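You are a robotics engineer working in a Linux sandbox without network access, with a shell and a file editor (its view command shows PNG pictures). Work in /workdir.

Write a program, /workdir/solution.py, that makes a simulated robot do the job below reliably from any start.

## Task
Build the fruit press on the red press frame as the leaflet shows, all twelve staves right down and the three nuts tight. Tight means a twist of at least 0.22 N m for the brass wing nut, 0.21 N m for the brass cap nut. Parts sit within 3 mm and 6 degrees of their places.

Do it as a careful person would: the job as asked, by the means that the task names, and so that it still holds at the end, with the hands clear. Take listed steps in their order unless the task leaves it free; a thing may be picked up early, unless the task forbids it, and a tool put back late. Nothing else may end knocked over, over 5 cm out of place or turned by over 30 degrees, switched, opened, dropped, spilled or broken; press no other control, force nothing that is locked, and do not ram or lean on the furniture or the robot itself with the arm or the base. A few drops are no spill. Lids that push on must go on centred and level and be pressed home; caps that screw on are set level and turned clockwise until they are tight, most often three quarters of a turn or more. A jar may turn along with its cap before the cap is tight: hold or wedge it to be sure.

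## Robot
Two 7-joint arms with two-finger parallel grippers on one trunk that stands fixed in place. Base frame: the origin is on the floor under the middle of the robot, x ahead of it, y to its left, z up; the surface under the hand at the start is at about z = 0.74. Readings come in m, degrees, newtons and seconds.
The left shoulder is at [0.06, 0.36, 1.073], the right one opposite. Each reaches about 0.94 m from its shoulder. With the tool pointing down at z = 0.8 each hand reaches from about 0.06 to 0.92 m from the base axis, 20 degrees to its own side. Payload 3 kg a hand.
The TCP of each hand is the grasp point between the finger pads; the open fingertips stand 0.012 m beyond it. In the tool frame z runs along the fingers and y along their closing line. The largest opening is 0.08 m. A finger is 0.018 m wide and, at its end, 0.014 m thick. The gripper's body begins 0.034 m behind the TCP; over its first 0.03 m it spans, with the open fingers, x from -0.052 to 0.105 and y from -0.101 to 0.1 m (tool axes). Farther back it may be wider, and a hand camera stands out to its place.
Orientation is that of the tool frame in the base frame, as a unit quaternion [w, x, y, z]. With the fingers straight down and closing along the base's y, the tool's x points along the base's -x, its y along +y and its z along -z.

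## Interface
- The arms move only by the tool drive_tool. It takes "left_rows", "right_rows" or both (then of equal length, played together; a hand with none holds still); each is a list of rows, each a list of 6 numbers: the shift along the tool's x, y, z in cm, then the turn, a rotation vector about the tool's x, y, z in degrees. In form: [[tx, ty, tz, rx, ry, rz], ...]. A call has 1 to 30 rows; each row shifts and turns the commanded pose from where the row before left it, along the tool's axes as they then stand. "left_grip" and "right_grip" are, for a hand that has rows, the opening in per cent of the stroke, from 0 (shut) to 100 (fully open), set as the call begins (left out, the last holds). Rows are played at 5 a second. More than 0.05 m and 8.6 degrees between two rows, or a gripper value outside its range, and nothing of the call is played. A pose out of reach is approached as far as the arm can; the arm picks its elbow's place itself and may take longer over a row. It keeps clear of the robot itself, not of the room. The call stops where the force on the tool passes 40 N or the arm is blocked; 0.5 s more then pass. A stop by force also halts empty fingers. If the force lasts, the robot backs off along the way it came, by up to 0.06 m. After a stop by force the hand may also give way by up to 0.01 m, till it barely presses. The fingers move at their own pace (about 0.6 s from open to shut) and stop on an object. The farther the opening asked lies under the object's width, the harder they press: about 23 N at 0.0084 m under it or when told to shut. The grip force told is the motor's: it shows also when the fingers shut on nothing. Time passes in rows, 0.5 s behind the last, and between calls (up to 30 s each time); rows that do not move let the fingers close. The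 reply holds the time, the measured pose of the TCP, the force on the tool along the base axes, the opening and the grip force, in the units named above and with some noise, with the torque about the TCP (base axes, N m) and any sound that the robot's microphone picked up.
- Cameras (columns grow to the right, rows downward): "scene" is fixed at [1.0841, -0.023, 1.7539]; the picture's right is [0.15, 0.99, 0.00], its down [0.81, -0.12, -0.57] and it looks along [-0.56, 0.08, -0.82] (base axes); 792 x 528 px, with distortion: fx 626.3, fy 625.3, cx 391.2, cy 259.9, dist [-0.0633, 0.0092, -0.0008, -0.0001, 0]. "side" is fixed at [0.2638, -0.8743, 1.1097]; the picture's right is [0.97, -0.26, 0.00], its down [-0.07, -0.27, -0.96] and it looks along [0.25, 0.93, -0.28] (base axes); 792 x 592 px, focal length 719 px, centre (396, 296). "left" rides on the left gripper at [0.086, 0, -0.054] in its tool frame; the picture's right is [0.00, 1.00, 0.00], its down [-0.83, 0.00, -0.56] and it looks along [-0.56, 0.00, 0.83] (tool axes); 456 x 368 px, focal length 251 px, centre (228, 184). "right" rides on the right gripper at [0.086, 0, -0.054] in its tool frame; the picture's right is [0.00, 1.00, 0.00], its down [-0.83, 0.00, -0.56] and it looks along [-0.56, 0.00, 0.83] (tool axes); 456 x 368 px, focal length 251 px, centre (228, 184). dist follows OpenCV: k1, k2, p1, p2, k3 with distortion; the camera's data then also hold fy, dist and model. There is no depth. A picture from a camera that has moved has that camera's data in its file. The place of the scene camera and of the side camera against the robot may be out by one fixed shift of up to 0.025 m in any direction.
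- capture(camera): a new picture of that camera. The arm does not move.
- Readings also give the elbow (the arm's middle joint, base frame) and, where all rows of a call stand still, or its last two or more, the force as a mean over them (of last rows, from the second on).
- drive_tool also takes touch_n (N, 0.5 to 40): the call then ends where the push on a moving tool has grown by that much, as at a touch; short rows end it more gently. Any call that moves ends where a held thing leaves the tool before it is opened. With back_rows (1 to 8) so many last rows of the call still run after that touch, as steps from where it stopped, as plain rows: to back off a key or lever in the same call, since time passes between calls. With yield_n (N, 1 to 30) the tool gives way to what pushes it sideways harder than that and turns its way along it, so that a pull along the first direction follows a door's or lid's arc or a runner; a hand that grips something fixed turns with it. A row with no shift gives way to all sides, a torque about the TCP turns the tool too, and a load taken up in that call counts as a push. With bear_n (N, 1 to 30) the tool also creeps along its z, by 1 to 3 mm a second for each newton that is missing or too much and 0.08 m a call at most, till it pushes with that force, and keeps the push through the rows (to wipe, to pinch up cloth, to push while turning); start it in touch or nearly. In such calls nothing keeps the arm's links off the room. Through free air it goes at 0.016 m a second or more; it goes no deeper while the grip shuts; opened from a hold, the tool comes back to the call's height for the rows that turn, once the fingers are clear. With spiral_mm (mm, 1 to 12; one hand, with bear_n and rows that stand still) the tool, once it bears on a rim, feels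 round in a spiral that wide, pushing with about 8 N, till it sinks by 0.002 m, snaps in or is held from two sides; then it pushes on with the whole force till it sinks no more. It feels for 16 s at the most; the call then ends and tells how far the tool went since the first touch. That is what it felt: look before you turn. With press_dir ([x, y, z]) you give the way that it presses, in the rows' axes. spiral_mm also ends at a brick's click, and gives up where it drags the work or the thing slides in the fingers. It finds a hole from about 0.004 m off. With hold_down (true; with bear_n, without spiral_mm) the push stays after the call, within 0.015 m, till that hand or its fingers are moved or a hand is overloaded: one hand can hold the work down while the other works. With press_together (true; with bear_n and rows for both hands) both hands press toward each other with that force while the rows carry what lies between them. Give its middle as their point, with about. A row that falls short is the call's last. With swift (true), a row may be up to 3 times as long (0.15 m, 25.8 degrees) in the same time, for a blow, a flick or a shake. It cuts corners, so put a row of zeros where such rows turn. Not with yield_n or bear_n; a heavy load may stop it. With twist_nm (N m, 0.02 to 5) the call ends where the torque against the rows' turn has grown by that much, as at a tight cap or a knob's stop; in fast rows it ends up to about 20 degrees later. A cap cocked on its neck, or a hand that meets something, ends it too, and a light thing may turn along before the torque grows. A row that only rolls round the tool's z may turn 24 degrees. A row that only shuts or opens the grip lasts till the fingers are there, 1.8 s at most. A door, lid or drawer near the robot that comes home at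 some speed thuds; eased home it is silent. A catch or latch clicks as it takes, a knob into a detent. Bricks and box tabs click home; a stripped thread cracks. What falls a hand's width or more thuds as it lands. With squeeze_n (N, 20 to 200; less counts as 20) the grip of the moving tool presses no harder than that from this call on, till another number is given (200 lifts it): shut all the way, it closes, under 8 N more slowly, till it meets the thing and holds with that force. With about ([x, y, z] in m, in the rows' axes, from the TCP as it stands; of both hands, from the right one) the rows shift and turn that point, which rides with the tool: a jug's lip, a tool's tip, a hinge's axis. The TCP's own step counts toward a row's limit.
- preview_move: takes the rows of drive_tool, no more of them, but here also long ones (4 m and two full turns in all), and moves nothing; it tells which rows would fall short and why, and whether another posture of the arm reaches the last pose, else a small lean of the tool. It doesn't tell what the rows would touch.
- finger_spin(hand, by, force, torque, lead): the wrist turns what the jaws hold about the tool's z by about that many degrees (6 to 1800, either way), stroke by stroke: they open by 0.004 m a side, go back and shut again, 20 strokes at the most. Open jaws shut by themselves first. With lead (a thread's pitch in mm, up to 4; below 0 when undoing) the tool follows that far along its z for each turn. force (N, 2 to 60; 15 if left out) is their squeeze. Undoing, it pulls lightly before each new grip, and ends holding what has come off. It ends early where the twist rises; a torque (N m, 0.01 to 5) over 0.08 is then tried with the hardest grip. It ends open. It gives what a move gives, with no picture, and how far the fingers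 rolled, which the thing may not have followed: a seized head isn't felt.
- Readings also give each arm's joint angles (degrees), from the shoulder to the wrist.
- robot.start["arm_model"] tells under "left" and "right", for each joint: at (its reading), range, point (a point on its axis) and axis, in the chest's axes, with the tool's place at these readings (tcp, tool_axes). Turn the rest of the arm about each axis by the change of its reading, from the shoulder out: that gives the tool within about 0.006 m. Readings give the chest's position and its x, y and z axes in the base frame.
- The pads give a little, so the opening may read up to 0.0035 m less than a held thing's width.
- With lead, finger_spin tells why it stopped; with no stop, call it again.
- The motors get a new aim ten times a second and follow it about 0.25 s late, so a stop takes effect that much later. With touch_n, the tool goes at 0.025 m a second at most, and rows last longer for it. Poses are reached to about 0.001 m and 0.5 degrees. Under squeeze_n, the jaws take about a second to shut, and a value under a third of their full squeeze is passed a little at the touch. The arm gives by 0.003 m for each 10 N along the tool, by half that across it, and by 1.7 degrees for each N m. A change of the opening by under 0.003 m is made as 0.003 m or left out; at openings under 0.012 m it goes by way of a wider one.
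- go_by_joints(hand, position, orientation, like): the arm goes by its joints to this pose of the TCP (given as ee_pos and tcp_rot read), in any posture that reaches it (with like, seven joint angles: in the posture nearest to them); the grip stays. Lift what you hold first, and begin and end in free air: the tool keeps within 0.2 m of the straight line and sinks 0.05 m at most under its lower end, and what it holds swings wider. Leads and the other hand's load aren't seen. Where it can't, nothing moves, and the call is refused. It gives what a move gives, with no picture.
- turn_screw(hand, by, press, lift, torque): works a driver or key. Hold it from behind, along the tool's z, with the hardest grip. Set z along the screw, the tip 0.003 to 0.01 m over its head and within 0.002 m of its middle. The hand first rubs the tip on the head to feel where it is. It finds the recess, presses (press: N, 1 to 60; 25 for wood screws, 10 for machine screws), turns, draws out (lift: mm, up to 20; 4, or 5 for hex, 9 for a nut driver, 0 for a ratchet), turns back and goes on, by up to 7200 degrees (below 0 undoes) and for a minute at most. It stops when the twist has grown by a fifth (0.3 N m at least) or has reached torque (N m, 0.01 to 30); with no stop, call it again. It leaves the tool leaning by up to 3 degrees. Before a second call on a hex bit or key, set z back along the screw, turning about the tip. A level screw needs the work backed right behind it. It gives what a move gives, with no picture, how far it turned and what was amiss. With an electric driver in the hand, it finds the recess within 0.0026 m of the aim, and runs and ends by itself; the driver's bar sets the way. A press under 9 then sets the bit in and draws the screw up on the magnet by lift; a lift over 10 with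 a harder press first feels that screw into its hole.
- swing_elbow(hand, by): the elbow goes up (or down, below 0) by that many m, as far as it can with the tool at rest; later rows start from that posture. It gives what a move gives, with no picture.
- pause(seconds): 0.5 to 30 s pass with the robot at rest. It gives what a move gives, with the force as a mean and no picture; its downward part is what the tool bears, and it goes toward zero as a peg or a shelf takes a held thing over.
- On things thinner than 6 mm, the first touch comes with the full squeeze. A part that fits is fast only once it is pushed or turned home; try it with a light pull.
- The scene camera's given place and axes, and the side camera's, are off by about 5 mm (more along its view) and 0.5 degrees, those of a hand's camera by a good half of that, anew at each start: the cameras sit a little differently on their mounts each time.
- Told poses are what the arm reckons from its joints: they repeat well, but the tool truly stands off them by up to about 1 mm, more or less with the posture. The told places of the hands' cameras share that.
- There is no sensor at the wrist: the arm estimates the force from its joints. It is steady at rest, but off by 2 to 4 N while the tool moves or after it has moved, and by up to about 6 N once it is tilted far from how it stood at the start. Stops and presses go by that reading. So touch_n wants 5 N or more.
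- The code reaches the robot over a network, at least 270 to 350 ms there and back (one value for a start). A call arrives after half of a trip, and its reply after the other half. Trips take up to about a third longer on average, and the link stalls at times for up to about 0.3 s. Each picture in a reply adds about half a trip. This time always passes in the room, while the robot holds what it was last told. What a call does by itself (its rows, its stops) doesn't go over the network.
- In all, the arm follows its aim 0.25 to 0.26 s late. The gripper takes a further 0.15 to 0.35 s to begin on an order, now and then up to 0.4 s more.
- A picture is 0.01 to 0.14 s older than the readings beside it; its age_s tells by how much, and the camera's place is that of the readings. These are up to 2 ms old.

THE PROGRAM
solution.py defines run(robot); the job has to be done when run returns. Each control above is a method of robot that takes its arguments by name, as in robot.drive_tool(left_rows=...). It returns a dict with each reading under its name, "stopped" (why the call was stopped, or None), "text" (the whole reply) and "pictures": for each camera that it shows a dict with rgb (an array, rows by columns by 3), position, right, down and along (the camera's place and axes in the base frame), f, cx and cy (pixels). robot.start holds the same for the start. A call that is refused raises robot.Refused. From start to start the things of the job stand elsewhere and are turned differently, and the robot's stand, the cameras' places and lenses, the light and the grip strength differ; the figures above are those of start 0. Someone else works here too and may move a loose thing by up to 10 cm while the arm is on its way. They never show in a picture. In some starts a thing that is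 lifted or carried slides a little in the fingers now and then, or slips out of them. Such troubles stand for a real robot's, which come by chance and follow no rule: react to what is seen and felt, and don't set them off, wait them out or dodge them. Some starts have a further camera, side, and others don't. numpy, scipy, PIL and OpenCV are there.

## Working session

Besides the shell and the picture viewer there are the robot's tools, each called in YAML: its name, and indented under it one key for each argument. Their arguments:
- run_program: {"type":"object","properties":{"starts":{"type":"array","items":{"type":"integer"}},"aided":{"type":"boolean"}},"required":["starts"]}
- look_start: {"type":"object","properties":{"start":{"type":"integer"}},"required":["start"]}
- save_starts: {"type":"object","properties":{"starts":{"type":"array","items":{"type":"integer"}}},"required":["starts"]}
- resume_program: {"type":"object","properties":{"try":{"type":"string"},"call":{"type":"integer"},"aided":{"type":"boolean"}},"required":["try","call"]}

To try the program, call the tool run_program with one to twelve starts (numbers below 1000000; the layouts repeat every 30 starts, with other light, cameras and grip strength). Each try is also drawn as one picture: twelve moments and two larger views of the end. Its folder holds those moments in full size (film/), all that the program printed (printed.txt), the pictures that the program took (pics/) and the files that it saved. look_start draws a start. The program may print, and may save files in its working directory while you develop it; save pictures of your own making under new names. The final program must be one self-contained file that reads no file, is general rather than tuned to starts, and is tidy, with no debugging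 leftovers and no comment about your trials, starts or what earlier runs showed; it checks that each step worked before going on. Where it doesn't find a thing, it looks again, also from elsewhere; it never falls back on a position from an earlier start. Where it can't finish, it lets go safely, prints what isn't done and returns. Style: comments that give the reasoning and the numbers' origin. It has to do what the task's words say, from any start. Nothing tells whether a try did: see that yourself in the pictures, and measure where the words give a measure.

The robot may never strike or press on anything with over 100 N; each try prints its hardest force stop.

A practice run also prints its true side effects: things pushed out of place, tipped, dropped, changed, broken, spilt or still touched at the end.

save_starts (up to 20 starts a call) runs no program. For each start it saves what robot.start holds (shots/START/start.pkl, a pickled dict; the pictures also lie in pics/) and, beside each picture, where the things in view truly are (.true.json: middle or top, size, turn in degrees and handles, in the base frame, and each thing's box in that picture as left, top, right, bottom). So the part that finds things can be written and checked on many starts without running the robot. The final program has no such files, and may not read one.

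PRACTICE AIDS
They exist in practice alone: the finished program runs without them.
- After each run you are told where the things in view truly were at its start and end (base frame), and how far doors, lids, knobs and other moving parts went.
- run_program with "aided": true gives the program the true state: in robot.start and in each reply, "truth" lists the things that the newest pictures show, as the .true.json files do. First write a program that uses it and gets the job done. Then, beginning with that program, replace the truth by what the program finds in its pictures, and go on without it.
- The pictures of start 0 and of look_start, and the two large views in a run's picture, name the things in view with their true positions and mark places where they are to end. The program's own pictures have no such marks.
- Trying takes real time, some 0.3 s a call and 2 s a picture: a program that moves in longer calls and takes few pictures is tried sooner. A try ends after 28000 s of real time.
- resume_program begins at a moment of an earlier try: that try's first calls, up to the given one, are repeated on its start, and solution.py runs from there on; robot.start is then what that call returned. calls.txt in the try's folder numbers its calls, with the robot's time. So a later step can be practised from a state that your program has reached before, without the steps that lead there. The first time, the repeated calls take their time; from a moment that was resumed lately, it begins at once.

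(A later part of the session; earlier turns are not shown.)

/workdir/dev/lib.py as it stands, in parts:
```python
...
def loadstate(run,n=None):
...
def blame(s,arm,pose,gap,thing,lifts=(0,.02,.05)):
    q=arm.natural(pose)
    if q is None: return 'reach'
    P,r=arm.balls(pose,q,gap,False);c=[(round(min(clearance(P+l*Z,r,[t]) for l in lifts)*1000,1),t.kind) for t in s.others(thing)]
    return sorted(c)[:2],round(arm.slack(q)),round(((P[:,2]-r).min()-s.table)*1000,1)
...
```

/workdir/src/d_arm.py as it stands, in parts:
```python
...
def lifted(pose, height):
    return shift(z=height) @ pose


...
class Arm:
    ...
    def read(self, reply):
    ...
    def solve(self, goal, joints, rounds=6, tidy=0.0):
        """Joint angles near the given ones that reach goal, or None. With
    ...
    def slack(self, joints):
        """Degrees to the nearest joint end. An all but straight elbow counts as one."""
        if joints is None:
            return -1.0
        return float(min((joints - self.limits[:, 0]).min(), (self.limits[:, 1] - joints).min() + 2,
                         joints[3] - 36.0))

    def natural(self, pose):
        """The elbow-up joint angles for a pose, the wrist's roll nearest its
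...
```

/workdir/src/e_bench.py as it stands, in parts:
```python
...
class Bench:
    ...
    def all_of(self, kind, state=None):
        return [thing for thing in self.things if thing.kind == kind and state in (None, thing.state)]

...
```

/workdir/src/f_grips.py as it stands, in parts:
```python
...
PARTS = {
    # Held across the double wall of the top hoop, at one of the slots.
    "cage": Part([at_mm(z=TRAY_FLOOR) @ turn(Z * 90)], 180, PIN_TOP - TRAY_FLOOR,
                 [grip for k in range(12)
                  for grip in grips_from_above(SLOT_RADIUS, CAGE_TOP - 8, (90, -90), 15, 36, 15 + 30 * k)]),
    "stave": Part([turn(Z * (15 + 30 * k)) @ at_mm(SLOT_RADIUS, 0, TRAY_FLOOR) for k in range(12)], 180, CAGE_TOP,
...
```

run_program:
  starts: [31,32,38,39,43,45,52,57]

```text
start 31: the program ran to its end; ended at 710 s after 282 calls; force stops 0; side effects: none; picture: runs/025_start31/film.png
truly, at the start (base frame, m): black hoop cage middle [0.769, 0.252, 0.784], turned -31.0 degrees; beech stave middle [0.51, 0.065, 0.804], turned -90.0 degrees; beech stave middle [0.556, 0.065, 0.804], turned -90.0 degrees; beech stave middle [0.602, 0.065, 0.804], turned -90.0 degrees; beech stave middle [0.648, 0.065, 0.804], turned -90.0 degrees; beech stave middle [0.694, 0.065, 0.804], turned -90.0 degrees; beech stave middle [0.74, 0.065, 0.804], turned -90.0 degrees; beech stave middle [0.51, -0.365, 0.804], turned -90.0 degrees; beech stave middle [0.556, -0.365, 0.804], turned -90.0 degrees; beech stave middle [0.602, -0.365, 0.804], turned -90.0 degrees; beech stave middle [0.648, -0.365, 0.804], turned -90.0 degrees; beech stave middle [0.694, -0.365, 0.804], turned -90.0 degrees; beech stave middle [0.74, -0.365, 0.804], turned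 -90.0 degrees; press head middle [0.653, -0.466, 0.812], turned 0.0 degrees; steel collar middle [0.518, -0.263, 0.744], turned 160.0 degrees; steel collar middle [0.441, -0.369, 0.744], turned -84.0 degrees
truly, at the end (base frame, m): black hoop cage middle [0.649, -0.151, 0.829], turned -90.0 degrees; beech stave middle [0.586, -0.133, 0.845], turned -105.0 degrees; beech stave middle [0.667, -0.086, 0.845], turned -15.0 degrees; beech stave middle [0.697, -0.104, 0.845], turned -45.0 degrees; beech stave middle [0.714, -0.133, 0.845], turned -75.0 degrees; beech stave middle [0.603, -0.103, 0.845], turned 45.0 degrees; beech stave middle [0.633, -0.086, 0.845], turned -165.0 degrees; beech stave middle [0.586, -0.167, 0.845], turned -75.0 degrees; beech stave middle [0.603, -0.197, 0.845], turned 135.0 degrees; beech stave middle [0.633, -0.214, 0.845], turned 165.0 degrees; beech stave middle [0.667, -0.214, 0.845], turned -165.0 degrees; beech stave middle [0.696, -0.198, 0.845], turned -135.0 degrees; beech stave middle [0.826, -0.164, 0.753], turned 174.0 degrees; press head middle [0.653, -0.466, 0.812], turned 0.0 degrees; steel collar middle [0.518, -0.263, 0.744], turned 160.0 degrees; steel collar middle [0.441, -0.369, 0.744], turned -84.0 degrees
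the stave slipped out of the right hand.
no hand can take the stave to its seat.
no hand can take the stave to its seat.
no hand can take the stave to its seat.
no hand can take the stave to its seat.
Not done: stave, head, handle, cap nut, wing nut, wing nut, collar, collar

start 32: the program ran to its end; ended at 268 s after 103 calls; force stops 0; side effects: none; picture: runs/025_start32/film.png
truly, at the start (base frame, m): black hoop cage middle [0.586, 0.357, 0.784], turned -11.0 degrees; beech stave middle [0.36, 0.165, 0.804], turned -90.0 degrees; beech stave middle [0.406, 0.165, 0.804], turned -90.0 degrees; beech stave middle [0.452, 0.165, 0.804], turned -90.0 degrees; beech stave middle [0.498, 0.165, 0.804], turned -90.0 degrees; beech stave middle [0.544, 0.165, 0.804], turned -90.0 degrees; beech stave middle [0.59, 0.165, 0.804], turned -90.0 degrees; beech stave middle [0.36, -0.265, 0.804], turned -90.0 degrees; beech stave middle [0.406, -0.265, 0.804], turned -90.0 degrees; beech stave middle [0.452, -0.265, 0.804], turned -90.0 degrees; beech stave middle [0.498, -0.265, 0.804], turned -90.0 degrees; beech stave middle [0.544, -0.265, 0.804], turned -90.0 degrees; beech stave middle [0.59, -0.265, 0.804], turned -90.0 degrees; press head middle [0.607, -0.5, 0.812], turned -86.0 degrees; steel collar middle [0.572, 0.109, 0.744], turned -179.0 degrees; steel collar middle [0.439, -0.185, 0.744], turned -82.0 degrees
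truly, at the end (base frame, m): black hoop cage middle [0.5, -0.05, 0.829], turned -90.0 degrees; beech stave middle [0.36, 0.165, 0.804], turned -90.0 degrees; beech stave middle [0.406, 0.165, 0.804], turned -90.0 degrees; beech stave middle [0.452, 0.165, 0.804], turned -90.0 degrees; beech stave middle [0.498, 0.165, 0.804], turned -90.0 degrees; beech stave middle [0.544, 0.165, 0.804], turned -90.0 degrees; beech stave middle [0.59, 0.165, 0.804], turned -90.0 degrees; beech stave middle [0.36, -0.265, 0.804], turned -90.0 degrees; beech stave middle [0.406, -0.265, 0.804], turned -90.0 degrees; beech stave middle [0.452, -0.265, 0.804], turned -90.0 degrees; beech stave middle [0.498, -0.265, 0.804], turned -90.0 degrees; beech stave middle [0.544, -0.265, 0.804], turned -90.0 degrees; beech stave middle [0.59, -0.265, 0.804], turned -90.0 degrees; press head middle [0.607, -0.5, 0.812], turned -86.0 degrees; steel collar middle [0.572, 0.109, 0.744], turned -179.0 degrees; steel collar middle [0.439, -0.185, 0.744], turned -82.0 degrees
no hand can take the stave to its seat.
no hand can take the stave to its seat.
no hand can take the stave to its seat.
no hand can take the stave to its seat.
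no hand can take the stave to its seat.
Not done: stave, stave, stave, stave, stave, stave, stave, stave, stave, stave, stave, stave, head, handle, cap nut, wing nut, wing nut, collar, collar

start 38: the program ran to its end; ended at 871 s after 363 calls; force stops 0; side effects: none; picture: runs/025_start38/film.png
truly, at the start (base frame, m): black hoop cage middle [0.652, 0.408, 0.784], turned -135.0 degrees; beech stave middle [0.46, 0.215, 0.804], turned -90.0 degrees; beech stave middle [0.506, 0.215, 0.804], turned -90.0 degrees; beech stave middle [0.552, 0.215, 0.804], turned -90.0 degrees; beech stave middle [0.598, 0.215, 0.804], turned -90.0 degrees; beech stave middle [0.644, 0.215, 0.804], turned -90.0 degrees; beech stave middle [0.69, 0.215, 0.804], turned -90.0 degrees; beech stave middle [0.46, -0.215, 0.804], turned -90.0 degrees; beech stave middle [0.506, -0.215, 0.804], turned -90.0 degrees; beech stave middle [0.552, -0.215, 0.804], turned -90.0 degrees; beech stave middle [0.598, -0.215, 0.804], turned -90.0 degrees; beech stave middle [0.644, -0.215, 0.804], turned -90.0 degrees; beech stave middle [0.69, -0.215, 0.804], turned -90.0 degrees; press head middle [0.57, -0.324, 0.812], turned 0.0 degrees; steel collar middle [0.47, 0.12, 0.744], turned -25.0 degrees; steel collar middle [0.528, -0.116, 0.744], turned -5.0 degrees
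truly, at the end (base frame, m): black hoop cage middle [0.599, 0.0, 0.829], turned 90.0 degrees; beech stave middle [0.536, 0.017, 0.845], turned -105.0 degrees; beech stave middle [0.553, 0.047, 0.845], turned 45.0 degrees; beech stave middle [0.583, 0.064, 0.845], turned 15.0 degrees; beech stave middle [0.617, 0.064, 0.845], turned -15.0 degrees; beech stave middle [0.646, 0.047, 0.845], turned 135.0 degrees; beech stave middle [0.664, 0.017, 0.845], turned -75.0 degrees; beech stave middle [0.536, -0.016, 0.845], turned -75.0 degrees; beech stave middle [0.553, -0.047, 0.845], turned 135.0 degrees; beech stave middle [0.582, -0.064, 0.845], turned 165.0 degrees; beech stave middle [0.616, -0.063, 0.845], turned -165.0 degrees; beech stave middle [0.646, -0.047, 0.845], turned 45.0 degrees; beech stave middle [0.664, -0.017, 0.845], turned -105.0 degrees; press head middle [0.6, -0.001, 0.954], turned -90.0 degrees; steel collar middle [0.6, 0.126, 0.944], turned -40.0 degrees; steel collar middle [0.431, -0.48, 0.744], turned 131.0 degrees
the collar is not in its place.
no hand can take the collar to its seat.
no hand can take the collar to its seat.
no hand can take the collar to its seat.
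no hand can take the collar to its seat.
Not done: handle, cap nut, wing nut, wing nut, collar, collar

start 39: the program ran to its end; ended at 1469 s after 553 calls; force stops 1, the hardest at 40 N; side effects: none; picture: runs/025_start39/film.png
truly, at the start (base frame, m): black hoop cage middle [0.652, 0.323, 0.784], turned -96.0 degrees; beech stave middle [0.41, 0.065, 0.804], turned -90.0 degrees; beech stave middle [0.456, 0.065, 0.804], turned -90.0 degrees; beech stave middle [0.502, 0.065, 0.804], turned -90.0 degrees; beech stave middle [0.548, 0.065, 0.804], turned -90.0 degrees; beech stave middle [0.594, 0.065, 0.804], turned -90.0 degrees; beech stave middle [0.64, 0.065, 0.804], turned -90.0 degrees; beech stave middle [0.41, -0.365, 0.804], turned -90.0 degrees; beech stave middle [0.456, -0.365, 0.804], turned -90.0 degrees; beech stave middle [0.502, -0.365, 0.804], turned -90.0 degrees; beech stave middle [0.548, -0.365, 0.804], turned -90.0 degrees; beech stave middle [0.594, -0.365, 0.804], turned -90.0 degrees; beech stave middle [0.64, -0.365, 0.804], turned -90.0 degrees; press head middle [0.515, -0.477, 0.812], turned 3.0 degrees; steel collar middle [0.718, -0.019, 0.744], turned -124.0 degrees; steel collar middle [0.363, -0.107, 0.744], turned -180.0 degrees
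truly, at the end (base frame, m): black hoop cage middle [0.551, -0.15, 0.829], turned -90.0 degrees; beech stave middle [0.487, -0.133, 0.845], turned -105.0 degrees; beech stave middle [0.504, -0.104, 0.845], turned 45.0 degrees; beech stave middle [0.534, -0.086, 0.845], turned -165.0 degrees; beech stave middle [0.568, -0.086, 0.845], turned -15.0 degrees; beech stave middle [0.597, -0.104, 0.845], turned 135.0 degrees; beech stave middle [0.614, -0.133, 0.845], turned -75.0 degrees; beech stave middle [0.487, -0.166, 0.845], turned -75.0 degrees; beech stave middle [0.504, -0.196, 0.845], turned 135.0 degrees; beech stave middle [0.533, -0.213, 0.845], turned -15.0 degrees; beech stave middle [0.567, -0.214, 0.845], turned -165.0 degrees; beech stave middle [0.598, -0.197, 0.845], turned -135.0 degrees; beech stave middle [0.615, -0.167, 0.845], turned -105.0 degrees; press head middle [0.549, -0.15, 0.954], turned -90.0 degrees; steel collar middle [0.38, 0.279, 0.744], turned -173.0 degrees; steel collar middle [0.549, -0.275, 0.944], turned -112.0 degrees
the collar could not be gripped.
the collar is not in its place.
the collar does not go into its place.
the collar does not go into its place.
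the collar does not go into its place.
the collar does not go into its place.
Not done: handle, cap nut, wing nut, wing nut, collar, collar

start 43: the program ran to its end; ended at 756 s after 279 calls; force stops 0; side effects: none; picture: runs/025_start43/film.png
truly, at the start (base frame, m): black hoop cage middle [0.598, 0.433, 0.784], turned -171.0 degrees; beech stave middle [0.31, 0.265, 0.804], turned -90.0 degrees; beech stave middle [0.356, 0.265, 0.804], turned -90.0 degrees; beech stave middle [0.402, 0.265, 0.804], turned -90.0 degrees; beech stave middle [0.448, 0.265, 0.804], turned -90.0 degrees; beech stave middle [0.494, 0.265, 0.804], turned -90.0 degrees; beech stave middle [0.54, 0.265, 0.804], turned -90.0 degrees; beech stave middle [0.31, -0.165, 0.804], turned -90.0 degrees; beech stave middle [0.356, -0.165, 0.804], turned -90.0 degrees; beech stave middle [0.402, -0.165, 0.804], turned -90.0 degrees; beech stave middle [0.448, -0.165, 0.804], turned -90.0 degrees; beech stave middle [0.494, -0.165, 0.804], turned -90.0 degrees; beech stave middle [0.54, -0.165, 0.804], turned -90.0 degrees; press head middle [0.411, -0.269, 0.812], turned 0.0 degrees; steel collar middle [0.637, 0.112, 0.744], turned 171.0 degrees; steel collar middle [0.283, 0.068, 0.744], turned -141.0 degrees
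truly, at the end (base frame, m): black hoop cage middle [0.448, 0.048, 0.829], turned -150.0 degrees; beech stave middle [0.31, 0.265, 0.804], turned -90.0 degrees; beech stave middle [0.356, 0.265, 0.804], turned -90.0 degrees; beech stave middle [0.402, 0.265, 0.804], turned -90.0 degrees; beech stave middle [0.448, 0.265, 0.804], turned -90.0 degrees; beech stave middle [0.494, 0.265, 0.804], turned -90.0 degrees; beech stave middle [0.54, 0.265, 0.804], turned -90.0 degrees; beech stave middle [0.31, -0.165, 0.804], turned -90.0 degrees; beech stave middle [0.356, -0.165, 0.804], turned -90.0 degrees; beech stave middle [0.402, -0.165, 0.804], turned -90.0 degrees; beech stave middle [0.448, -0.165, 0.804], turned -90.0 degrees; beech stave middle [0.494, -0.165, 0.804], turned -90.0 degrees; beech stave middle [0.54, -0.165, 0.804], turned -90.0 degrees; press head middle [0.411, -0.269, 0.812], turned 0.0 degrees; steel collar middle [0.637, 0.112, 0.744], turned 171.0 degrees; steel collar middle [0.283, 0.068, 0.744], turned -141.0 degrees
the cage slipped out of the left hand.
the cage is not in its place.
the cage was not found.
the cage was not found.
the cage was not found.
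Not done: stave, stave, stave, stave, stave, stave, stave, stave, stave, stave, stave, stave, head, cage, handle, cap nut, wing nut, wing nut, collar, collar

start 45: the program ran to its end; ended at 698 s after 284 calls; force stops 0; side effects: none; picture: runs/025_start45/film.png
truly, at the start (base frame, m): black hoop cage middle [0.531, 0.246, 0.784], turned -100.0 degrees; beech stave middle [0.36, 0.115, 0.804], turned -90.0 degrees; beech stave middle [0.406, 0.115, 0.804], turned -90.0 degrees; beech stave middle [0.452, 0.115, 0.804], turned -90.0 degrees; beech stave middle [0.498, 0.115, 0.804], turned -90.0 degrees; beech stave middle [0.544, 0.115, 0.804], turned -90.0 degrees; beech stave middle [0.59, 0.115, 0.804], turned -90.0 degrees; beech stave middle [0.36, -0.315, 0.804], turned -90.0 degrees; beech stave middle [0.406, -0.315, 0.804], turned -90.0 degrees; beech stave middle [0.452, -0.315, 0.804], turned -90.0 degrees; beech stave middle [0.498, -0.315, 0.804], turned -90.0 degrees; beech stave middle [0.544, -0.315, 0.804], turned -90.0 degrees; beech stave middle [0.59, -0.315, 0.804], turned -90.0 degrees; press head middle [0.415, -0.416, 0.812], turned 1.0 degrees; steel collar middle [0.391, -0.051, 0.744], turned 49.0 degrees; steel collar middle [0.335, -0.074, 0.744], turned 86.0 degrees
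truly, at the end (base frame, m): black hoop cage middle [0.5, -0.1, 0.829], turned -90.0 degrees; beech stave middle [0.436, -0.083, 0.845], turned -105.0 degrees; beech stave middle [0.454, -0.053, 0.845], turned 45.0 degrees; beech stave middle [0.483, -0.036, 0.845], turned -165.0 degrees; beech stave middle [0.518, -0.036, 0.845], turned -15.0 degrees; beech stave middle [0.547, -0.054, 0.845], turned 135.0 degrees; beech stave middle [0.564, -0.084, 0.845], turned -75.0 degrees; beech stave middle [0.436, -0.117, 0.845], turned -75.0 degrees; beech stave middle [0.453, -0.147, 0.845], turned -45.0 degrees; beech stave middle [0.457, -0.299, 0.811], turned -89.0 degrees; beech stave middle [0.498, -0.315, 0.804], turned -90.0 degrees; beech stave middle [0.544, -0.315, 0.804], turned -90.0 degrees; beech stave middle [0.59, -0.315, 0.804], turned -90.0 degrees; press head middle [0.495, -0.442, 0.812], turned 0.0 degrees; steel collar middle [0.431, 0.38, 0.744], turned 94.0 degrees; steel collar middle [0.335, -0.074, 0.744], turned 86.0 degrees
the cage slipped out of the left hand.
the stave slipped out of the right hand.
no hand can take the stave to its seat.
no hand can take the stave to its seat.
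no hand can take the stave to its seat.
no hand can take the stave to its seat.
Not done: stave, stave, stave, stave, head, handle, cap nut, wing nut, wing nut, collar, collar

start 52: the program ran to its end; ended at 469 s after 196 calls; force stops 0; side effects: none; picture: runs/025_start52/film.png
truly, at the start (base frame, m): black hoop cage middle [0.483, 0.194, 0.784], turned -94.0 degrees; beech stave middle [0.31, 0.065, 0.804], turned -90.0 degrees; beech stave middle [0.356, 0.065, 0.804], turned -90.0 degrees; beech stave middle [0.402, 0.065, 0.804], turned -90.0 degrees; beech stave middle [0.448, 0.065, 0.804], turned -90.0 degrees; beech stave middle [0.494, 0.065, 0.804], turned -90.0 degrees; beech stave middle [0.54, 0.065, 0.804], turned -90.0 degrees; beech stave middle [0.31, -0.365, 0.804], turned -90.0 degrees; beech stave middle [0.356, -0.365, 0.804], turned -90.0 degrees; beech stave middle [0.402, -0.365, 0.804], turned -90.0 degrees; beech stave middle [0.448, -0.365, 0.804], turned -90.0 degrees; beech stave middle [0.494, -0.365, 0.804], turned -90.0 degrees; beech stave middle [0.54, -0.365, 0.804], turned -90.0 degrees; press head middle [0.394, -0.466, 0.812], turned -3.0 degrees; steel collar middle [0.311, -0.228, 0.744], turned -51.0 degrees; steel collar middle [0.561, -0.278, 0.744], turned -71.0 degrees
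truly, at the end (base frame, m): black hoop cage middle [0.449, -0.149, 0.829], turned -90.0 degrees; beech stave middle [0.386, -0.133, 0.845], turned -105.0 degrees; beech stave middle [0.403, -0.103, 0.845], turned 45.0 degrees; beech stave middle [0.433, -0.086, 0.845], turned -165.0 degrees; beech stave middle [0.467, -0.085, 0.845], turned -15.0 degrees; beech stave middle [0.497, -0.102, 0.845], turned 135.0 degrees; beech stave middle [0.513, -0.133, 0.845], turned -75.0 degrees; beech stave middle [0.31, -0.365, 0.804], turned -90.0 degrees; beech stave middle [0.356, -0.365, 0.804], turned -90.0 degrees; beech stave middle [0.402, -0.365, 0.804], turned -90.0 degrees; beech stave middle [0.448, -0.365, 0.804], turned -90.0 degrees; beech stave middle [0.494, -0.365, 0.804], turned -90.0 degrees; beech stave middle [0.54, -0.365, 0.804], turned -90.0 degrees; press head middle [0.394, -0.466, 0.812], turned -3.0 degrees; steel collar middle [0.311, -0.228, 0.744], turned -51.0 degrees; steel collar middle [0.561, -0.278, 0.744], turned -71.0 degrees
no hand can take the stave to its seat.
no hand can take the stave to its seat.
no hand can take the stave to its seat.
no hand can take the stave to its seat.
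no hand can take the stave to its seat.
Not done: stave, stave, stave, stave, stave, stave, head, handle, cap nut, wing nut, wing nut, collar, collar

start 57: the program ran to its end; ended at 961 s after 386 calls; force stops 0; side effects: none; picture: runs/025_start57/film.png
truly, at the start (base frame, m): black hoop cage middle [0.63, 0.289, 0.784], turned -130.0 degrees; beech stave middle [0.36, 0.115, 0.804], turned -90.0 degrees; beech stave middle [0.406, 0.115, 0.804], turned -90.0 degrees; beech stave middle [0.452, 0.115, 0.804], turned -90.0 degrees; beech stave middle [0.498, 0.115, 0.804], turned -90.0 degrees; beech stave middle [0.544, 0.115, 0.804], turned -90.0 degrees; beech stave middle [0.59, 0.115, 0.804], turned -90.0 degrees; beech stave middle [0.36, -0.315, 0.804], turned -90.0 degrees; beech stave middle [0.406, -0.315, 0.804], turned -90.0 degrees; beech stave middle [0.452, -0.315, 0.804], turned -90.0 degrees; beech stave middle [0.498, -0.315, 0.804], turned -90.0 degrees; beech stave middle [0.544, -0.315, 0.804], turned -90.0 degrees; beech stave middle [0.59, -0.315, 0.804], turned -90.0 degrees; press head middle [0.407, -0.424, 0.812], turned 0.0 degrees; steel collar middle [0.374, -0.067, 0.744], turned 94.0 degrees; steel collar middle [0.375, -0.004, 0.744], turned -15.0 degrees
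truly, at the end (base frame, m): black hoop cage middle [0.5, -0.1, 0.829], turned 90.0 degrees; beech stave middle [0.436, -0.083, 0.845], turned -105.0 degrees; beech stave middle [0.453, -0.053, 0.845], turned 45.0 degrees; beech stave middle [0.483, -0.036, 0.845], turned -165.0 degrees; beech stave middle [0.517, -0.036, 0.845], turned -15.0 degrees; beech stave middle [0.547, -0.053, 0.845], turned 135.0 degrees; beech stave middle [0.564, -0.082, 0.845], turned -75.0 degrees; beech stave middle [0.436, -0.117, 0.845], turned -75.0 degrees; beech stave middle [0.453, -0.147, 0.845], turned -45.0 degrees; beech stave middle [0.483, -0.163, 0.845], turned 165.0 degrees; beech stave middle [0.517, -0.163, 0.845], turned -165.0 degrees; beech stave middle [0.547, -0.147, 0.845], turned 45.0 degrees; beech stave middle [0.564, -0.117, 0.845], turned -105.0 degrees; press head middle [0.499, -0.1, 0.954], turned 90.0 degrees; steel collar middle [0.374, -0.067, 0.744], turned 94.0 degrees; steel collar middle [0.5, 0.024, 0.944], turned -25.0 degrees
the head could not be gripped.
the collar is not in its place.
no hand can take the collar to its seat.
no hand can take the collar to its seat.
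no hand can take the collar to its seat.
no hand can take the collar to its seat.
Not done: handle, cap nut, wing nut, wing nut, collar, collar
```

```bash
cd /workdir; for r in runs/025*; do echo "== $r: $(tail -1 $r/say.txt | cut -c1-60)"; grep -v "^$" $r/printed.txt | cut -c1-150 | uniq -c | tail -8; done
```

```text
== runs/025_start31: [279 698s] TROUBLE no hand can take the stave to its seat
      1 the stave slipped out of the right hand.
      4 no hand can take the stave to its seat.
      1 Not done: stave, head, handle, cap nut, wing nut, wing nut, collar, collar
== runs/025_start32: [100 252s] TROUBLE no hand can take the stave to its seat
      5 no hand can take the stave to its seat.
      1 Not done: stave, stave, stave, stave, stave, stave, stave, stave, stave, stave, stave, stave, head, handle, cap nut, wing nut, wing nut, collar, colla
== runs/025_start38: [360 855s] TROUBLE no hand can take the collar to its seat
      1 the collar is not in its place.
      4 no hand can take the collar to its seat.
      1 Not done: handle, cap nut, wing nut, wing nut, collar, collar
== runs/025_start39: [548 1454s] set down [-0.1 0.4 -1.2] [-1.4 0.1 0.1] None
      1 the collar could not be gripped.
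      1 the collar is not in its place.
      4 the collar does not go into its place.
      1 Not done: handle, cap nut, wing nut, wing nut, collar, collar
== runs/025_start43: [276 743s] TROUBLE the cage was not found
      1 the cage slipped out of the left hand.
      1 the cage is not in its place.
      3 the cage was not found.
      1 Not done: stave, stave, stave, stave, stave, stave, stave, stave, stave, stave, stave, stave, head, cage, handle, cap nut, wing nut, wing nut, collar,
== runs/025_start45: [281 685s] TROUBLE no hand can take the stave to its seat
      1 the cage slipped out of the left hand.
      1 the stave slipped out of the right hand.
      4 no hand can take the stave to its seat.
      1 Not done: stave, stave, stave, stave, head, handle, cap nut, wing nut, wing nut, collar, collar
== runs/025_start52: [193 457s] TROUBLE no hand can take the stave to its seat
      5 no hand can take the stave to its seat.
      1 Not done: stave, stave, stave, stave, stave, stave, head, handle, cap nut, wing nut, wing nut, collar, collar
== runs/025_start57: [383 944s] TROUBLE no hand can take the collar to its seat
      1 the head could not be gripped.
      1 the collar is not in its place.
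      4 no hand can take the collar to its seat.
      1 Not done: handle, cap nut, wing nut, wing nut, collar, collar
```

```bash
cd /workdir
for n in 43 45; do echo == $n; grep -v "aim\|clear?" runs/025_start$n/say.txt | cut -c1-150 | sed -n '10,38p'; done
```

```text
== 43
[22 42s] pick cage left 0.18/0.21 rough False slant False lean 0 yaw -6 -> -105
[25 77s] spot cage [0.16, 0.84, 0.28] [66.7 74.7 -0.5 0. 0. -0.2]
[25 77s] pick cage left 0.02/0.05 rough False slant False lean 0 yaw -7 -> -105
[27 81s] spot cage [0.85] [ 0.4 0.1 -0. 0. 0. 0. ]
[30 88s] grasp [ 0. -0.1 -0.1] gap 0.015 [ 0.4 -0.9 1.3] 22.4
[32 93s] TROUBLE the cage slipped out of the left hand
[51 126s] spot stave [0.84] [ 0.1 -0.4 -1. -0. 0.1 -0.5]
[51 126s] spot stave [0.82] [ 0.6 -0.2 -0.7 -0. 0. -0.1]
[51 126s] spot stave [0.84] [ 0.6 -0.3 -0.5 -0. 0. 0.2]
[51 126s] spot stave [0.8] [ 0.6 -0.3 -0.5 -0. 0. -0.3]
[51 126s] spot stave [0.82] [ 0.7 -0.3 -0.4 -0.1 -0. -0.9]
[51 126s] spot stave [0.77] [ 0.3 -0.2 -0.1 0. 0.1 1.4]
[51 126s] spot stave [0.84] [ 0.1 0. -0.1 -0. 0. 0.5]
[51 126s] spot stave [0.84] [ 0.1 -0.2 -0.1 -0. 0. -0.1]
[51 126s] spot stave [0.86] [ 0. -0.2 0.2 -0.1 0. 0.2]
[51 126s] spot stave [0.86] [-0.1 0.2 0.1 -0.1 0.1 0.3]
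[51 126s] spot stave [0.79] [ 0.1 1.9 -0.2 0. 0. 0.6]
[51 126s] spot stave [0.82] [ 0.5 0.4 -0.1 -0.1 -0.1 0.7]
[51 126s] spot head [0.74] [-0.2 0.5 0.3 0. 0.1 -0. ]
[51 126s] spot cage [0.65, 0.23] [-247.8 170.2 -241.9 -0.2 -0.1 11.5]
[51 126s] spot handle [0.64] [ 0.5 0.8 -0.9 -0. 0. 0. ]
[51 126s] spot cap nut [0.73] [ 0. 0.3 -0.1 0. -0. 3.4]
[51 126s] spot wing nut [0.75, 0.75] [ 1.2 0.5 -0.2 0. -1.3 -0. ]
[51 126s] spot wing nut [0.77, 0.77] [ 0.3 -0.5 0.2 0. 0.8 0. ]
[51 126s] spot collar [0.81] [ 0.1 -0.7 -0.4 0. 0. 0. ]
[51 126s] spot collar [0.73] [-0.6 0.9 0.1 0. -0. 0. ]
[51 126s] pick cage left 0.17/0.17 rough False slant False lean 0 yaw 15 -> -75
[54 144s] spot cage [0.65] [ 1.3 0.1 -0.1 -0. -0.1 0.1]
[57 151s] grasp [0.3 0.6 0.2] gap 0.015 [-2.4 -1. 4. ] 22.7
== 45
[22 42s] pick collar right 1.50/2.38 rough True slant True lean 48 yaw 149 -> -166
[24 68s] spot collar [0.81] [-0.1 -0.3 0.5 -0. -0. -0. ]
[27 75s] grasp [ 0.7 -0.1 -0. ] gap 0.0221 [ 0.3 1.9 -0.4] 37.1
[30 86s] set down [ 0.2 0.2 -0.2] [0. 0.3 1.2] None
[33 91s] spot collar [0.73] [ 0.5 -0.9 0.2 -0. -0. 0. ]
[33 91s] pick wing nut left 0.87/1.03 rough True slant False lean 10 yaw -123 -> -168
[37 112s] spot wing nut [0.79, 0.81] [ 0.3 -0.9 -1. 0. 0.1 -0. ]
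[40 120s] grasp [ 0.1 -0.1 -0.2] gap 0.0122 [-0.2 0.9 0.3] 37.1
[44 134s] set down [-0.4 -0.5 -0.2] [-0.5 0.7 0.9] None
[47 139s] spot wing nut [0.52, 0.79] [ 2.5 -2.7 4.7 0. 0.6 -0. ]
[47 139s] pick cage left 0.13/0.14 rough False slant False lean 0 yaw -115 -> -105
[49 148s] spot cage [0.8] [-0.1 -1.2 0.3 -0.1 -0.2 -0.1]
[52 156s] grasp [ 0.6 -0.5 0.3] gap 0.0149 [-0.4 -1.1 1.5] 36.4
[54 159s] TROUBLE the cage slipped out of the left hand
[73 195s] spot stave [0.77] [ 0.6 -0.4 -0.5 -0.1 0.1 1.8]
[73 195s] spot stave [0.78] [ 0.2 0.2 -1. 0. 0.1 -0.2]
[73 195s] spot stave [0.75] [ 0.3 0.2 -0.7 0. 0.1 0.2]
[73 195s] spot stave [0.78] [ 0.3 0.1 -1. -0. 0.1 -0.6]
[73 195s] spot stave [0.8] [ 0.4 0.2 -0.7 0. 0. -2.2]
[73 195s] spot stave [0.73] [ 0. 0. -0.4 -0. 0.1 1.4]
[73 195s] spot stave [0.83] [ 0.2 -0.2 1.2 -0. -0. 0.6]
[73 195s] spot stave [0.73] [ 0.3 -0.1 1.4 -0.1 -0. -0.3]
[73 195s] spot stave [0.77] [-0.1 0.1 1.1 0. 0.1 0.5]
[73 195s] spot stave [0.74] [ 0.1 0.4 1.1 -0. -0.1 0.8]
[73 195s] spot stave [0.77] [ 0.1 0.5 0.9 0. -0. -0.1]
[73 195s] spot stave [0.69] [ 1.1 0.5 -0.2 0.1 -0.1 1.2]
[73 195s] spot head [0.74] [ 0.3 0.3 -0. 0.1 0.1 0.1]
[73 195s] spot cage [0.69, 0.19] [ 20.6 47.5 -137.5 0.7 0.6 -9.3]
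[73 195s] spot handle [0.56, 0.56, 0.28] [-0.5 0.4 -0.7 -0. -0. 0.6]
```

```bash
cd /workdir && for n in 31 45; do echo == $n; grep -B7 -A6 "stave slipped" runs/025_start$n/say.txt | cut -c1-150; done; grep -h "inspect collar" runs/025*/say.txt
```

```text
== 31
[195 512s] hold stave [ 1.4 0.1 -0.3 -0.1 -1. 0.1] match 0.81 0.81 gap 0.0097
[195 512s] aim [-0.6 0.2 -1. ] [0. 0.1 0.1] 0.77 343
[197 522s] lowered [ 0.8 0.1 -1.2 -0.2 -0. -0.2] [-0.2 0.5 -1.3] tool changed by as much as was as
[200 527s] inspect stave [ 0.1 -1.1 -0.2 -0. 0.1 0.4] e0.78 c0.86
[200 527s] pick stave right 0.05/0.07 rough False slant False lean 0 yaw 90 -> 75
[202 531s] spot stave [0.85] [ 0.7 0. -0.4 -0. -0. 0. ]
[205 538s] grasp [-0.4 -0. -0.6] gap 0.0097 [-1. 0.5 -0.8] 27.7
[207 543s] TROUBLE the stave slipped out of the right hand
[225 579s] spot stave [0.5, 0.11] [ 90.6 -5.3 -190.9 -74. 66.4 73.8]
[225 579s] spot head [0.74] [-0.7 0.6 0. 0. 0.1 0.1]
[225 579s] spot handle [0.58, 0.56, 0.29] [ 0.7 -1.1 -0.8 -0. 0. 0.8]
[225 579s] spot cap nut [0.69] [ 0.1 0.3 0.3 0. -0. -6.2]
[225 579s] spot wing nut [0.7, 0.7] [-0.1 -0.1 0.4 -0. -0.3 -0. ]
[225 579s] spot wing nut [0.6, 0.58] [ 0.6 0.3 0.8 -0. -0. -0.2]
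== 45
[186 485s] hold stave [-1.9 -0.1 1.2 0.1 0.5 0.2] match 0.72 0.72 gap 0.0101
[186 485s] aim [ 0.6 0. -0.3] [0.1 0. 0.1] 0.78 428
[188 494s] lowered [-1.3 -0.5 -0.4 -0.3 0.1 -0.4] [ 0.2 -1.4 0.8] tool changed by as much as was as
[191 498s] inspect stave [ 0.1 -0.3 0.1 0. 0.1 -0.3] e0.80 c0.94
[191 498s] pick stave right 0.64/1.04 rough False slant False lean 0 yaw -89 -> -15
[194 508s] spot stave [0.76] [-0.1 0.2 -0.1 -0. 0. -0.5]
[197 515s] grasp [ 0.2 -0.1 0.6] gap 0.0096 [0.3 0.4 0.2] 36.6
[199 518s] TROUBLE the stave slipped out of the right hand
[219 555s] spot stave [0.33, 0.1] [ 93.5 -132.8 -110.9 -91.1 52.6 91.2]
[219 555s] spot stave [0.71] [-0.6 0.2 0.5 0.1 0. -0.6]
[219 555s] spot stave [0.75] [ 0.9 0.4 0.1 -0. -0. 0.9]
[219 555s] spot stave [0.72] [-0.6 0.1 0.6 -0. 0. -1.2]
[219 555s] spot head [0.19, 0.7, 0.35] [ 79.8 -26.3 -0.4 -0.5 0.2 179.4]
[219 555s] spot handle [0.57, 0.51, 0.24] [ 0.2 -0.5 0.5 -0. -0. -0.6]
[233 592s] inspect collar [ 0.4 0.9 0.2 -0. 0. -0.1] e0.73 c0.00
[259 742s] inspect collar [ 0.7 -0.6 0.5 0. -0. 0.1] e0.75 c0.00
[264 677s] inspect collar [ 0.6 -0.8 0.6 -0. -0. -0.1] e0.73 c0.00
```

```bash
cd /workdir && for p in "43 3[0-3]" "45 5[2-5]" "45 19[7-9]" "31 20[5-8]"; do set -- $p; echo == $1; grep "^$2 " runs/025_start$1/log.txt | cut -c1-520; done; grep -h "sound\|thud\|heard" runs/025*/log.txt | cut -c1-20,200-500 | head -20
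```

```text
== 43
30 87.9 drive_tool {'left_rows': 5, 'left_grip': 0.0} [0.66, 0.5824, 0.8199] gap 0.015 F [0.4, -0.9, 1.3] T [0.12, 0.23, -0.07] None | []
31 89.3 drive_tool {'left_rows': 3} [0.6596, 0.5821, 0.8499] gap 0.015 F [-0.9, -0.7, -3.1] T [0.39, 0.09, -0.14] None | []
32 92.9 drive_tool {'left_rows': 30} [0.6304, 0.4722, 1.0612] gap 0.0 F [-0.6, -0.7, 1.3] T [0.2, 0.11, -0.07] stopped in row 12 (left hand): the held thing left the tool; the commanded pose is now the measured one | ['heard: thud']
33 95.1 drive_tool {'left_rows': 5, 'left_grip': 15.0} [0.6304, 0.4723, 1.061] gap 0.012 F [-1.2, -0.5, 1.0] T [0.2, -0.04, -0.1] None | []
== 45
52 155.8 drive_tool {'left_rows': 5, 'left_grip': 0.0} [0.4719, 0.2735, 0.8204] gap 0.0149 F [-0.4, -1.1, 1.5] T [0.21, -0.03, -0.14] None | []
53 157.2 drive_tool {'left_rows': 3} [0.4714, 0.2745, 0.8504] gap 0.0149 F [-0.1, 0.6, -6.0] T [0.04, 0.19, 0.04] None | []
54 158.9 drive_tool {'left_rows': 30} [0.4703, 0.274, 0.9578] gap 0.0 F [0.9, -0.1, -0.9] T [0.11, 0.1, 0.01] stopped in row 4 (left hand): the held thing left the tool; the commanded pose is now the measured one | []
55 161.0 drive_tool {'left_rows': 5, 'left_grip': 15.0} [0.4702, 0.2739, 0.9581] gap 0.012 F [1.0, 0.2, -0.7] T [0.04, 0.12, -0.01] None | []
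== 45
197 514.6 drive_tool {'right_rows': 5, 'right_grip': 0.0} [0.4516, -0.3147, 0.8559] gap 0.0096 F [0.3, 0.4, 0.2] T [-0.03, -0.04, 0.0] None | []
198 516.1 drive_tool {'right_rows': 3} [0.4512, -0.314, 0.8855] gap 0.0096 F [-0.5, 0.1, -0.4] T [-0.16, -0.05, -0.08] None | []
199 517.5 drive_tool {'right_rows': 25} [0.4506, -0.3139, 0.9681] gap 0.0 F [0.8, 0.1, -0.9] T [-0.18, -0.03, 0.0] stopped in row 3 (right hand): the held thing left the tool; the commanded pose is now the measured one | []
== 31
205 538.0 drive_tool {'right_rows': 5, 'right_grip': 0.0} [0.7398, -0.3665, 0.8555] gap 0.0097 F [-1.0, 0.5, -0.8] T [0.03, -0.11, -0.16] None | []
206 539.4 drive_tool {'right_rows': 3} [0.7392, -0.3667, 0.8849] gap 0.0097 F [-0.8, 0.5, -2.4] T [0.21, -0.1, -0.18] None | []
207 543.0 drive_tool {'right_rows': 19} [0.7294, -0.199, 1.0468] gap 0.0 F [-0.8, 0.5, -1.6] T [0.01, -0.03, -0.07] stopped in row 14 (right hand): the held thing left the tool; the commanded pose is now the measured one | ['heard: thud']
208 545.1 drive_tool {'right_rows': 5, 'right_grip': 15.0} [0.7292, -0.1986, 1.0471] gap 0.0119 F [-1.2, 0.8, -1.5] T [-0.01, -0.06, -0.16] None | []
207 543.0 drive_tool now the measured one | ['heard: thud']
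32 92.9 drive_tool {he measured one | ['heard: thud']
```

View /workdir/runs/025_start45/film.png

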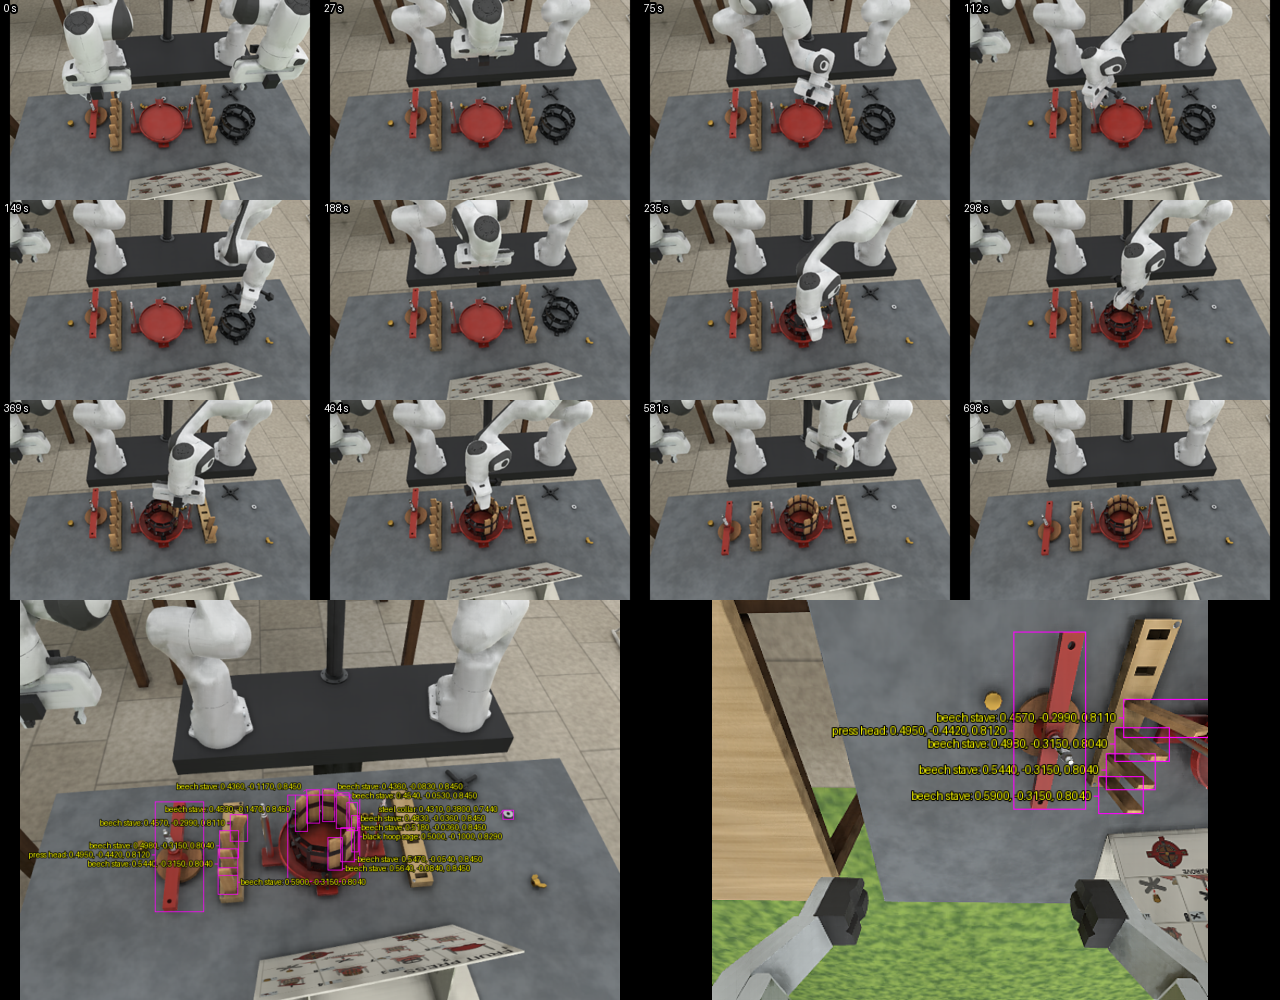

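```bash
cd /workdir
grep -B4 -A3 "head could not" runs/025_start57/say.txt | cut -c1-170;  grep -B4 -A1 "collar could not" runs/025_start39/say.txt | cut -c1-170; grep -h "^.* hold" runs/025*/say.txt | awk '{s=$0; gsub(/[][]/," "); m=0; for(i=5;i<=11;i++) if($i+0>3.2||$i+0<-3.2) m=1; if(m) print s}' | cut -c1-120; grep -h "pick" runs/025*/say.txt | grep -v "pick stave" | grep "rough True\|lean [1-9]" | cut -c1-120; grep -h "spiral\|missed" runs/025*/say.txt | cut -c1-150
cat > /tmp/b.py <<'E'
exec(open('/workdir/dev/lib.py').read())
for run in ('025_start32','025_start52'):
    s=loadstate(run);t=s.all_of('stave','loose')[0];print(t.middle)
    for g in PARTS['stave'].grips:
        for arm in s.arms:
            p=t.pose@g.pose;q=arm.natural(p);print(arm.side,q,blame(s,arm,p,g.opening,t,(0,.05,.1,.15,.2)))
            if q is not None:
                for h in (.05,.1,.15,.2): q=arm.solve(lifted(p,h),q,8);print('   ',h,q,arm.slack(q))
print(arm.limits.T)
E
python /tmp/b.py
```

```text
[199 517s] pick head right 0.79/0.87 rough False slant False lean 0 yaw 90 -> -0
[201 530s] spot head [0.79] [ 0.8 0.4 -0.4 0.2 -0.1 -0. ]
[204 537s] grasp [-0.1 -0. -0.8] gap 0.0132 [-0.3 -0.5 0.6] 39.8
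[205 540s] missed [-0.1 -0. -0.8] [-0.9 -0.5 0.6] None
[206 542s] TROUBLE the head could not be gripped
[226 579s] spot head [0.76] [-0.4 0.3 0.8 -0. 0.2 0.1]
[226 579s] spot handle [0.63] [-0.3 0.3 0.3 0. -0. 0.2]
[226 579s] spot cap nut [0.69] [1. 0.7 0.1 0. 0. 8.3]
[194 503s] clear? collar later 1.11 0.61
[194 503s] pick collar right 0.61/0.67 rough True slant False lean 10 yaw 109 -> -26
[196 525s] spot collar [0.72] [ 0.8 -0.5 0.1 0. 0. 0. ]
[198 530s] missed [0.1 2.8 8.1] [-0.8 -1. 0.4] ed; the commanded pose is now the
[199 532s] TROUBLE the collar could not be gripped
[219 572s] spot head [0.77] [-0.1 -0.7 -1.1 -0. -0.2 0.1]
[96 249s] hold stave [-5.4 -0.1 3.4 -0.2 0.9 -0.6] match 0.79 0.85 gap 0.0095
[190 497s] hold stave [-3.3 -0.1 2.4 -0.1 0.7 0.1] match 0.75 0.75 gap 0.0097
[61 162s] hold cage [-0.2 0.2 -3.5 -0.3 0.2 0. ] match 0.47 0.67 gap 0.015
[194 492s] pick collar right 1.27/1.42 rough True slant False lean 20 yaw 29 -> 164
[194 503s] pick collar right 0.61/0.67 rough True slant False lean 10 yaw 109 -> -26
[219 572s] pick collar right 0.81/0.88 rough True slant False lean 34 yaw 119 -> -16
[225 611s] pick collar right 0.81/0.88 rough True slant False lean 34 yaw 119 -> -16
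[231 647s] pick collar right 0.81/0.88 rough True slant False lean 34 yaw 119 -> -16
[279 781s] pick collar left 1.15/1.21 rough True slant True lean 34 yaw 99 -> -36
[298 837s] pick collar left 0.37/1.10 rough True slant False lean 0 yaw -125 -> -35
[92 236s] pick cage right 0.01/0.03 rough False slant False lean 1 yaw 76 -> 75
[160 419s] pick cage right 0.02/0.04 rough False slant False lean 1 yaw 106 -> 105
[228 604s] pick cage right 0.05/0.10 rough False slant False lean 1 yaw 136 -> 135
[22 42s] pick collar right 1.50/2.38 rough True slant True lean 48 yaw 149 -> -166
[33 91s] pick wing nut left 0.87/1.03 rough True slant False lean 10 yaw -123 -> -168
[239 615s] pick collar left 0.56/0.60 rough True slant False lean 10 yaw -61 -> -16
[198 530s] missed [0.1 2.8 8.1] [-0.8 -1. 0.4] ed; the commanded pose is now the
[327 915s] spiral [-0.4 -0.4 8.7 0.6 -0.2 -0.4]  again, or is held from two sides
[334 932s] spiral [ 0.6 1. 8.6 -0.1 0.2 0.1]  again, or is held from two sides
[341 948s] spiral [-0.4 0.1 9. 0. -0.2 -0.3]  again, or is held from two sides
[348 963s] spiral [-1. 0.1 8.8 0.2 0.1 -0.3]  again, or is held from two sides
[392 1072s] spiral [ 0.7 -0.5 8.9 0.6 0.3 0.1]  again, or is held from two sides
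[399 1087s] spiral [ 0.4 0. 8.9 0.9 -0.1 -0.4]  again, or is held from two sides
[406 1103s] spiral [ 0.9 -0.2 9.1 0.2 0.3 -0.8]  again, or is held from two sides
[413 1119s] spiral [ 0. 1.3 8.8 -0.2 0.2 0.3]  again, or is held from two sides
[457 1231s] spiral [-1.3 1.8 7.8 -0.2 -0.6 -0.8]  again, or is held from two sides
[464 1248s] spiral [-0.2 -0.3 8.7 0.2 -0.3 0.1]  again, or is held from two sides
[471 1263s] spiral [ 0.3 -0.7 9.3 0.2 0.3 0. ]  again, or is held from two sides
[478 1279s] spiral [ 0.4 -0.7 9. 0.3 -0.6 -0.1]  again, or is held from two sides
[522 1392s] spiral [ 0.1 -0.4 8.7 0.4 0.4 0.3]  again, or is held from two sides
[529 1407s] spiral [0.9 0.4 8.7 0.5 0.3 0.1]  again, or is held from two sides
[536 1423s] spiral [ 1.1 0.2 8.8 -0. 0.4 -0. ]  again, or is held from two sides
[543 1438s] spiral [ 1. -0. 9.2 0.4 0.4 0.1]  again, or is held from two sides
[69 195s] spiral [ 2.2 -2.3 2.2 -0.3 -0.1 0.3] None
[205 540s] missed [-0.1 -0. -0.8] [-0.9 -0.5 0.6] None
[ 0.64  -0.265  0.804]
left None reach
right [ 10.409  24.843  -1.12  119.278   0.715  35.871  98.797] ([(8.0, 'stave'), (25.0, 'stave')], 22, np.float64(102.9))
    0.05 [ 10.499  19.306  -1.238 118.962   0.536  41.723  98.914] 22.08640377744966
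    0.1 [ 10.559  14.522  -1.316 117.525   0.373  47.942  99.018] 21.98153208511195
    0.15 [ 10.597  10.584  -1.36  114.972   0.241  54.433  99.103] 21.897450226603794
    0.2 [ 10.618   7.566  -1.38  111.294   0.146  61.127  99.163] 21.837322727486452
left None reach
right [  8.145  24.829   1.137 119.301  -0.904  35.863 -80.106] ([(8.0, 'stave'), (25.0, 'stave')], 57, np.float64(102.9))
    0.05 [  8.05   19.292   1.266 118.985  -0.707  41.715 -80.244] 57.0150450172237
    0.1 [  7.986  14.506   1.351 117.548  -0.527  47.936 -80.369] 58.451698537561896
    0.15 [  7.947  10.567   1.4   114.995  -0.381  54.427 -80.472] 61.004748439528626
    0.2 [  7.925   7.548   1.423 111.318  -0.275  61.122 -80.548] 64.68195773006904
[ 0.311 -0.364  0.802]
left [  71.701   55.277   -1.194   65.295    0.967   59.704 -199.305] ([(8.0, 'stave'), (25.0, 'stave')], 10, np.float64(101.4))
    0.05 [  71.725   51.308   -1.244   64.851    0.915   64.114 -199.29 ] 9.709588799986875
    0.1 [  71.726   48.416   -1.283   62.515    0.868   69.342 -199.27 ] 9.730162857206466
    0.15 [  71.697   46.82    -1.309   57.958    0.832   75.493 -199.245] 9.754822261823506
    0.2 [  71.619   47.147   -1.315   50.095    0.821   83.022 -199.214] 9.786347093375355
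right None reach
left [ 70.387  55.301   0.867  65.246  -0.997  59.727 -18.447] ([(8.0, 'stave'), (25.0, 'stave')], 29, np.float64(101.4))
    0.05 [ 70.37   51.333   0.908  64.802  -0.952  64.136 -18.478] 28.801730346391253
    0.1 [ 70.37   48.443   0.94   62.463  -0.909  69.365 -18.517] 26.462764415295318
    0.15 [ 70.394  46.851   0.96   57.899  -0.876  75.518 -18.561] 21.899271267784798
    0.2 [ 70.456  47.188   0.962  50.019  -0.86   83.055 -18.616] 14.019008820614296
right None reach
[[-164.  -99. -164.    6. -164.  -33. -209.]
 [ 164.   99.  164.  174.  164.  179.  119.]]
```

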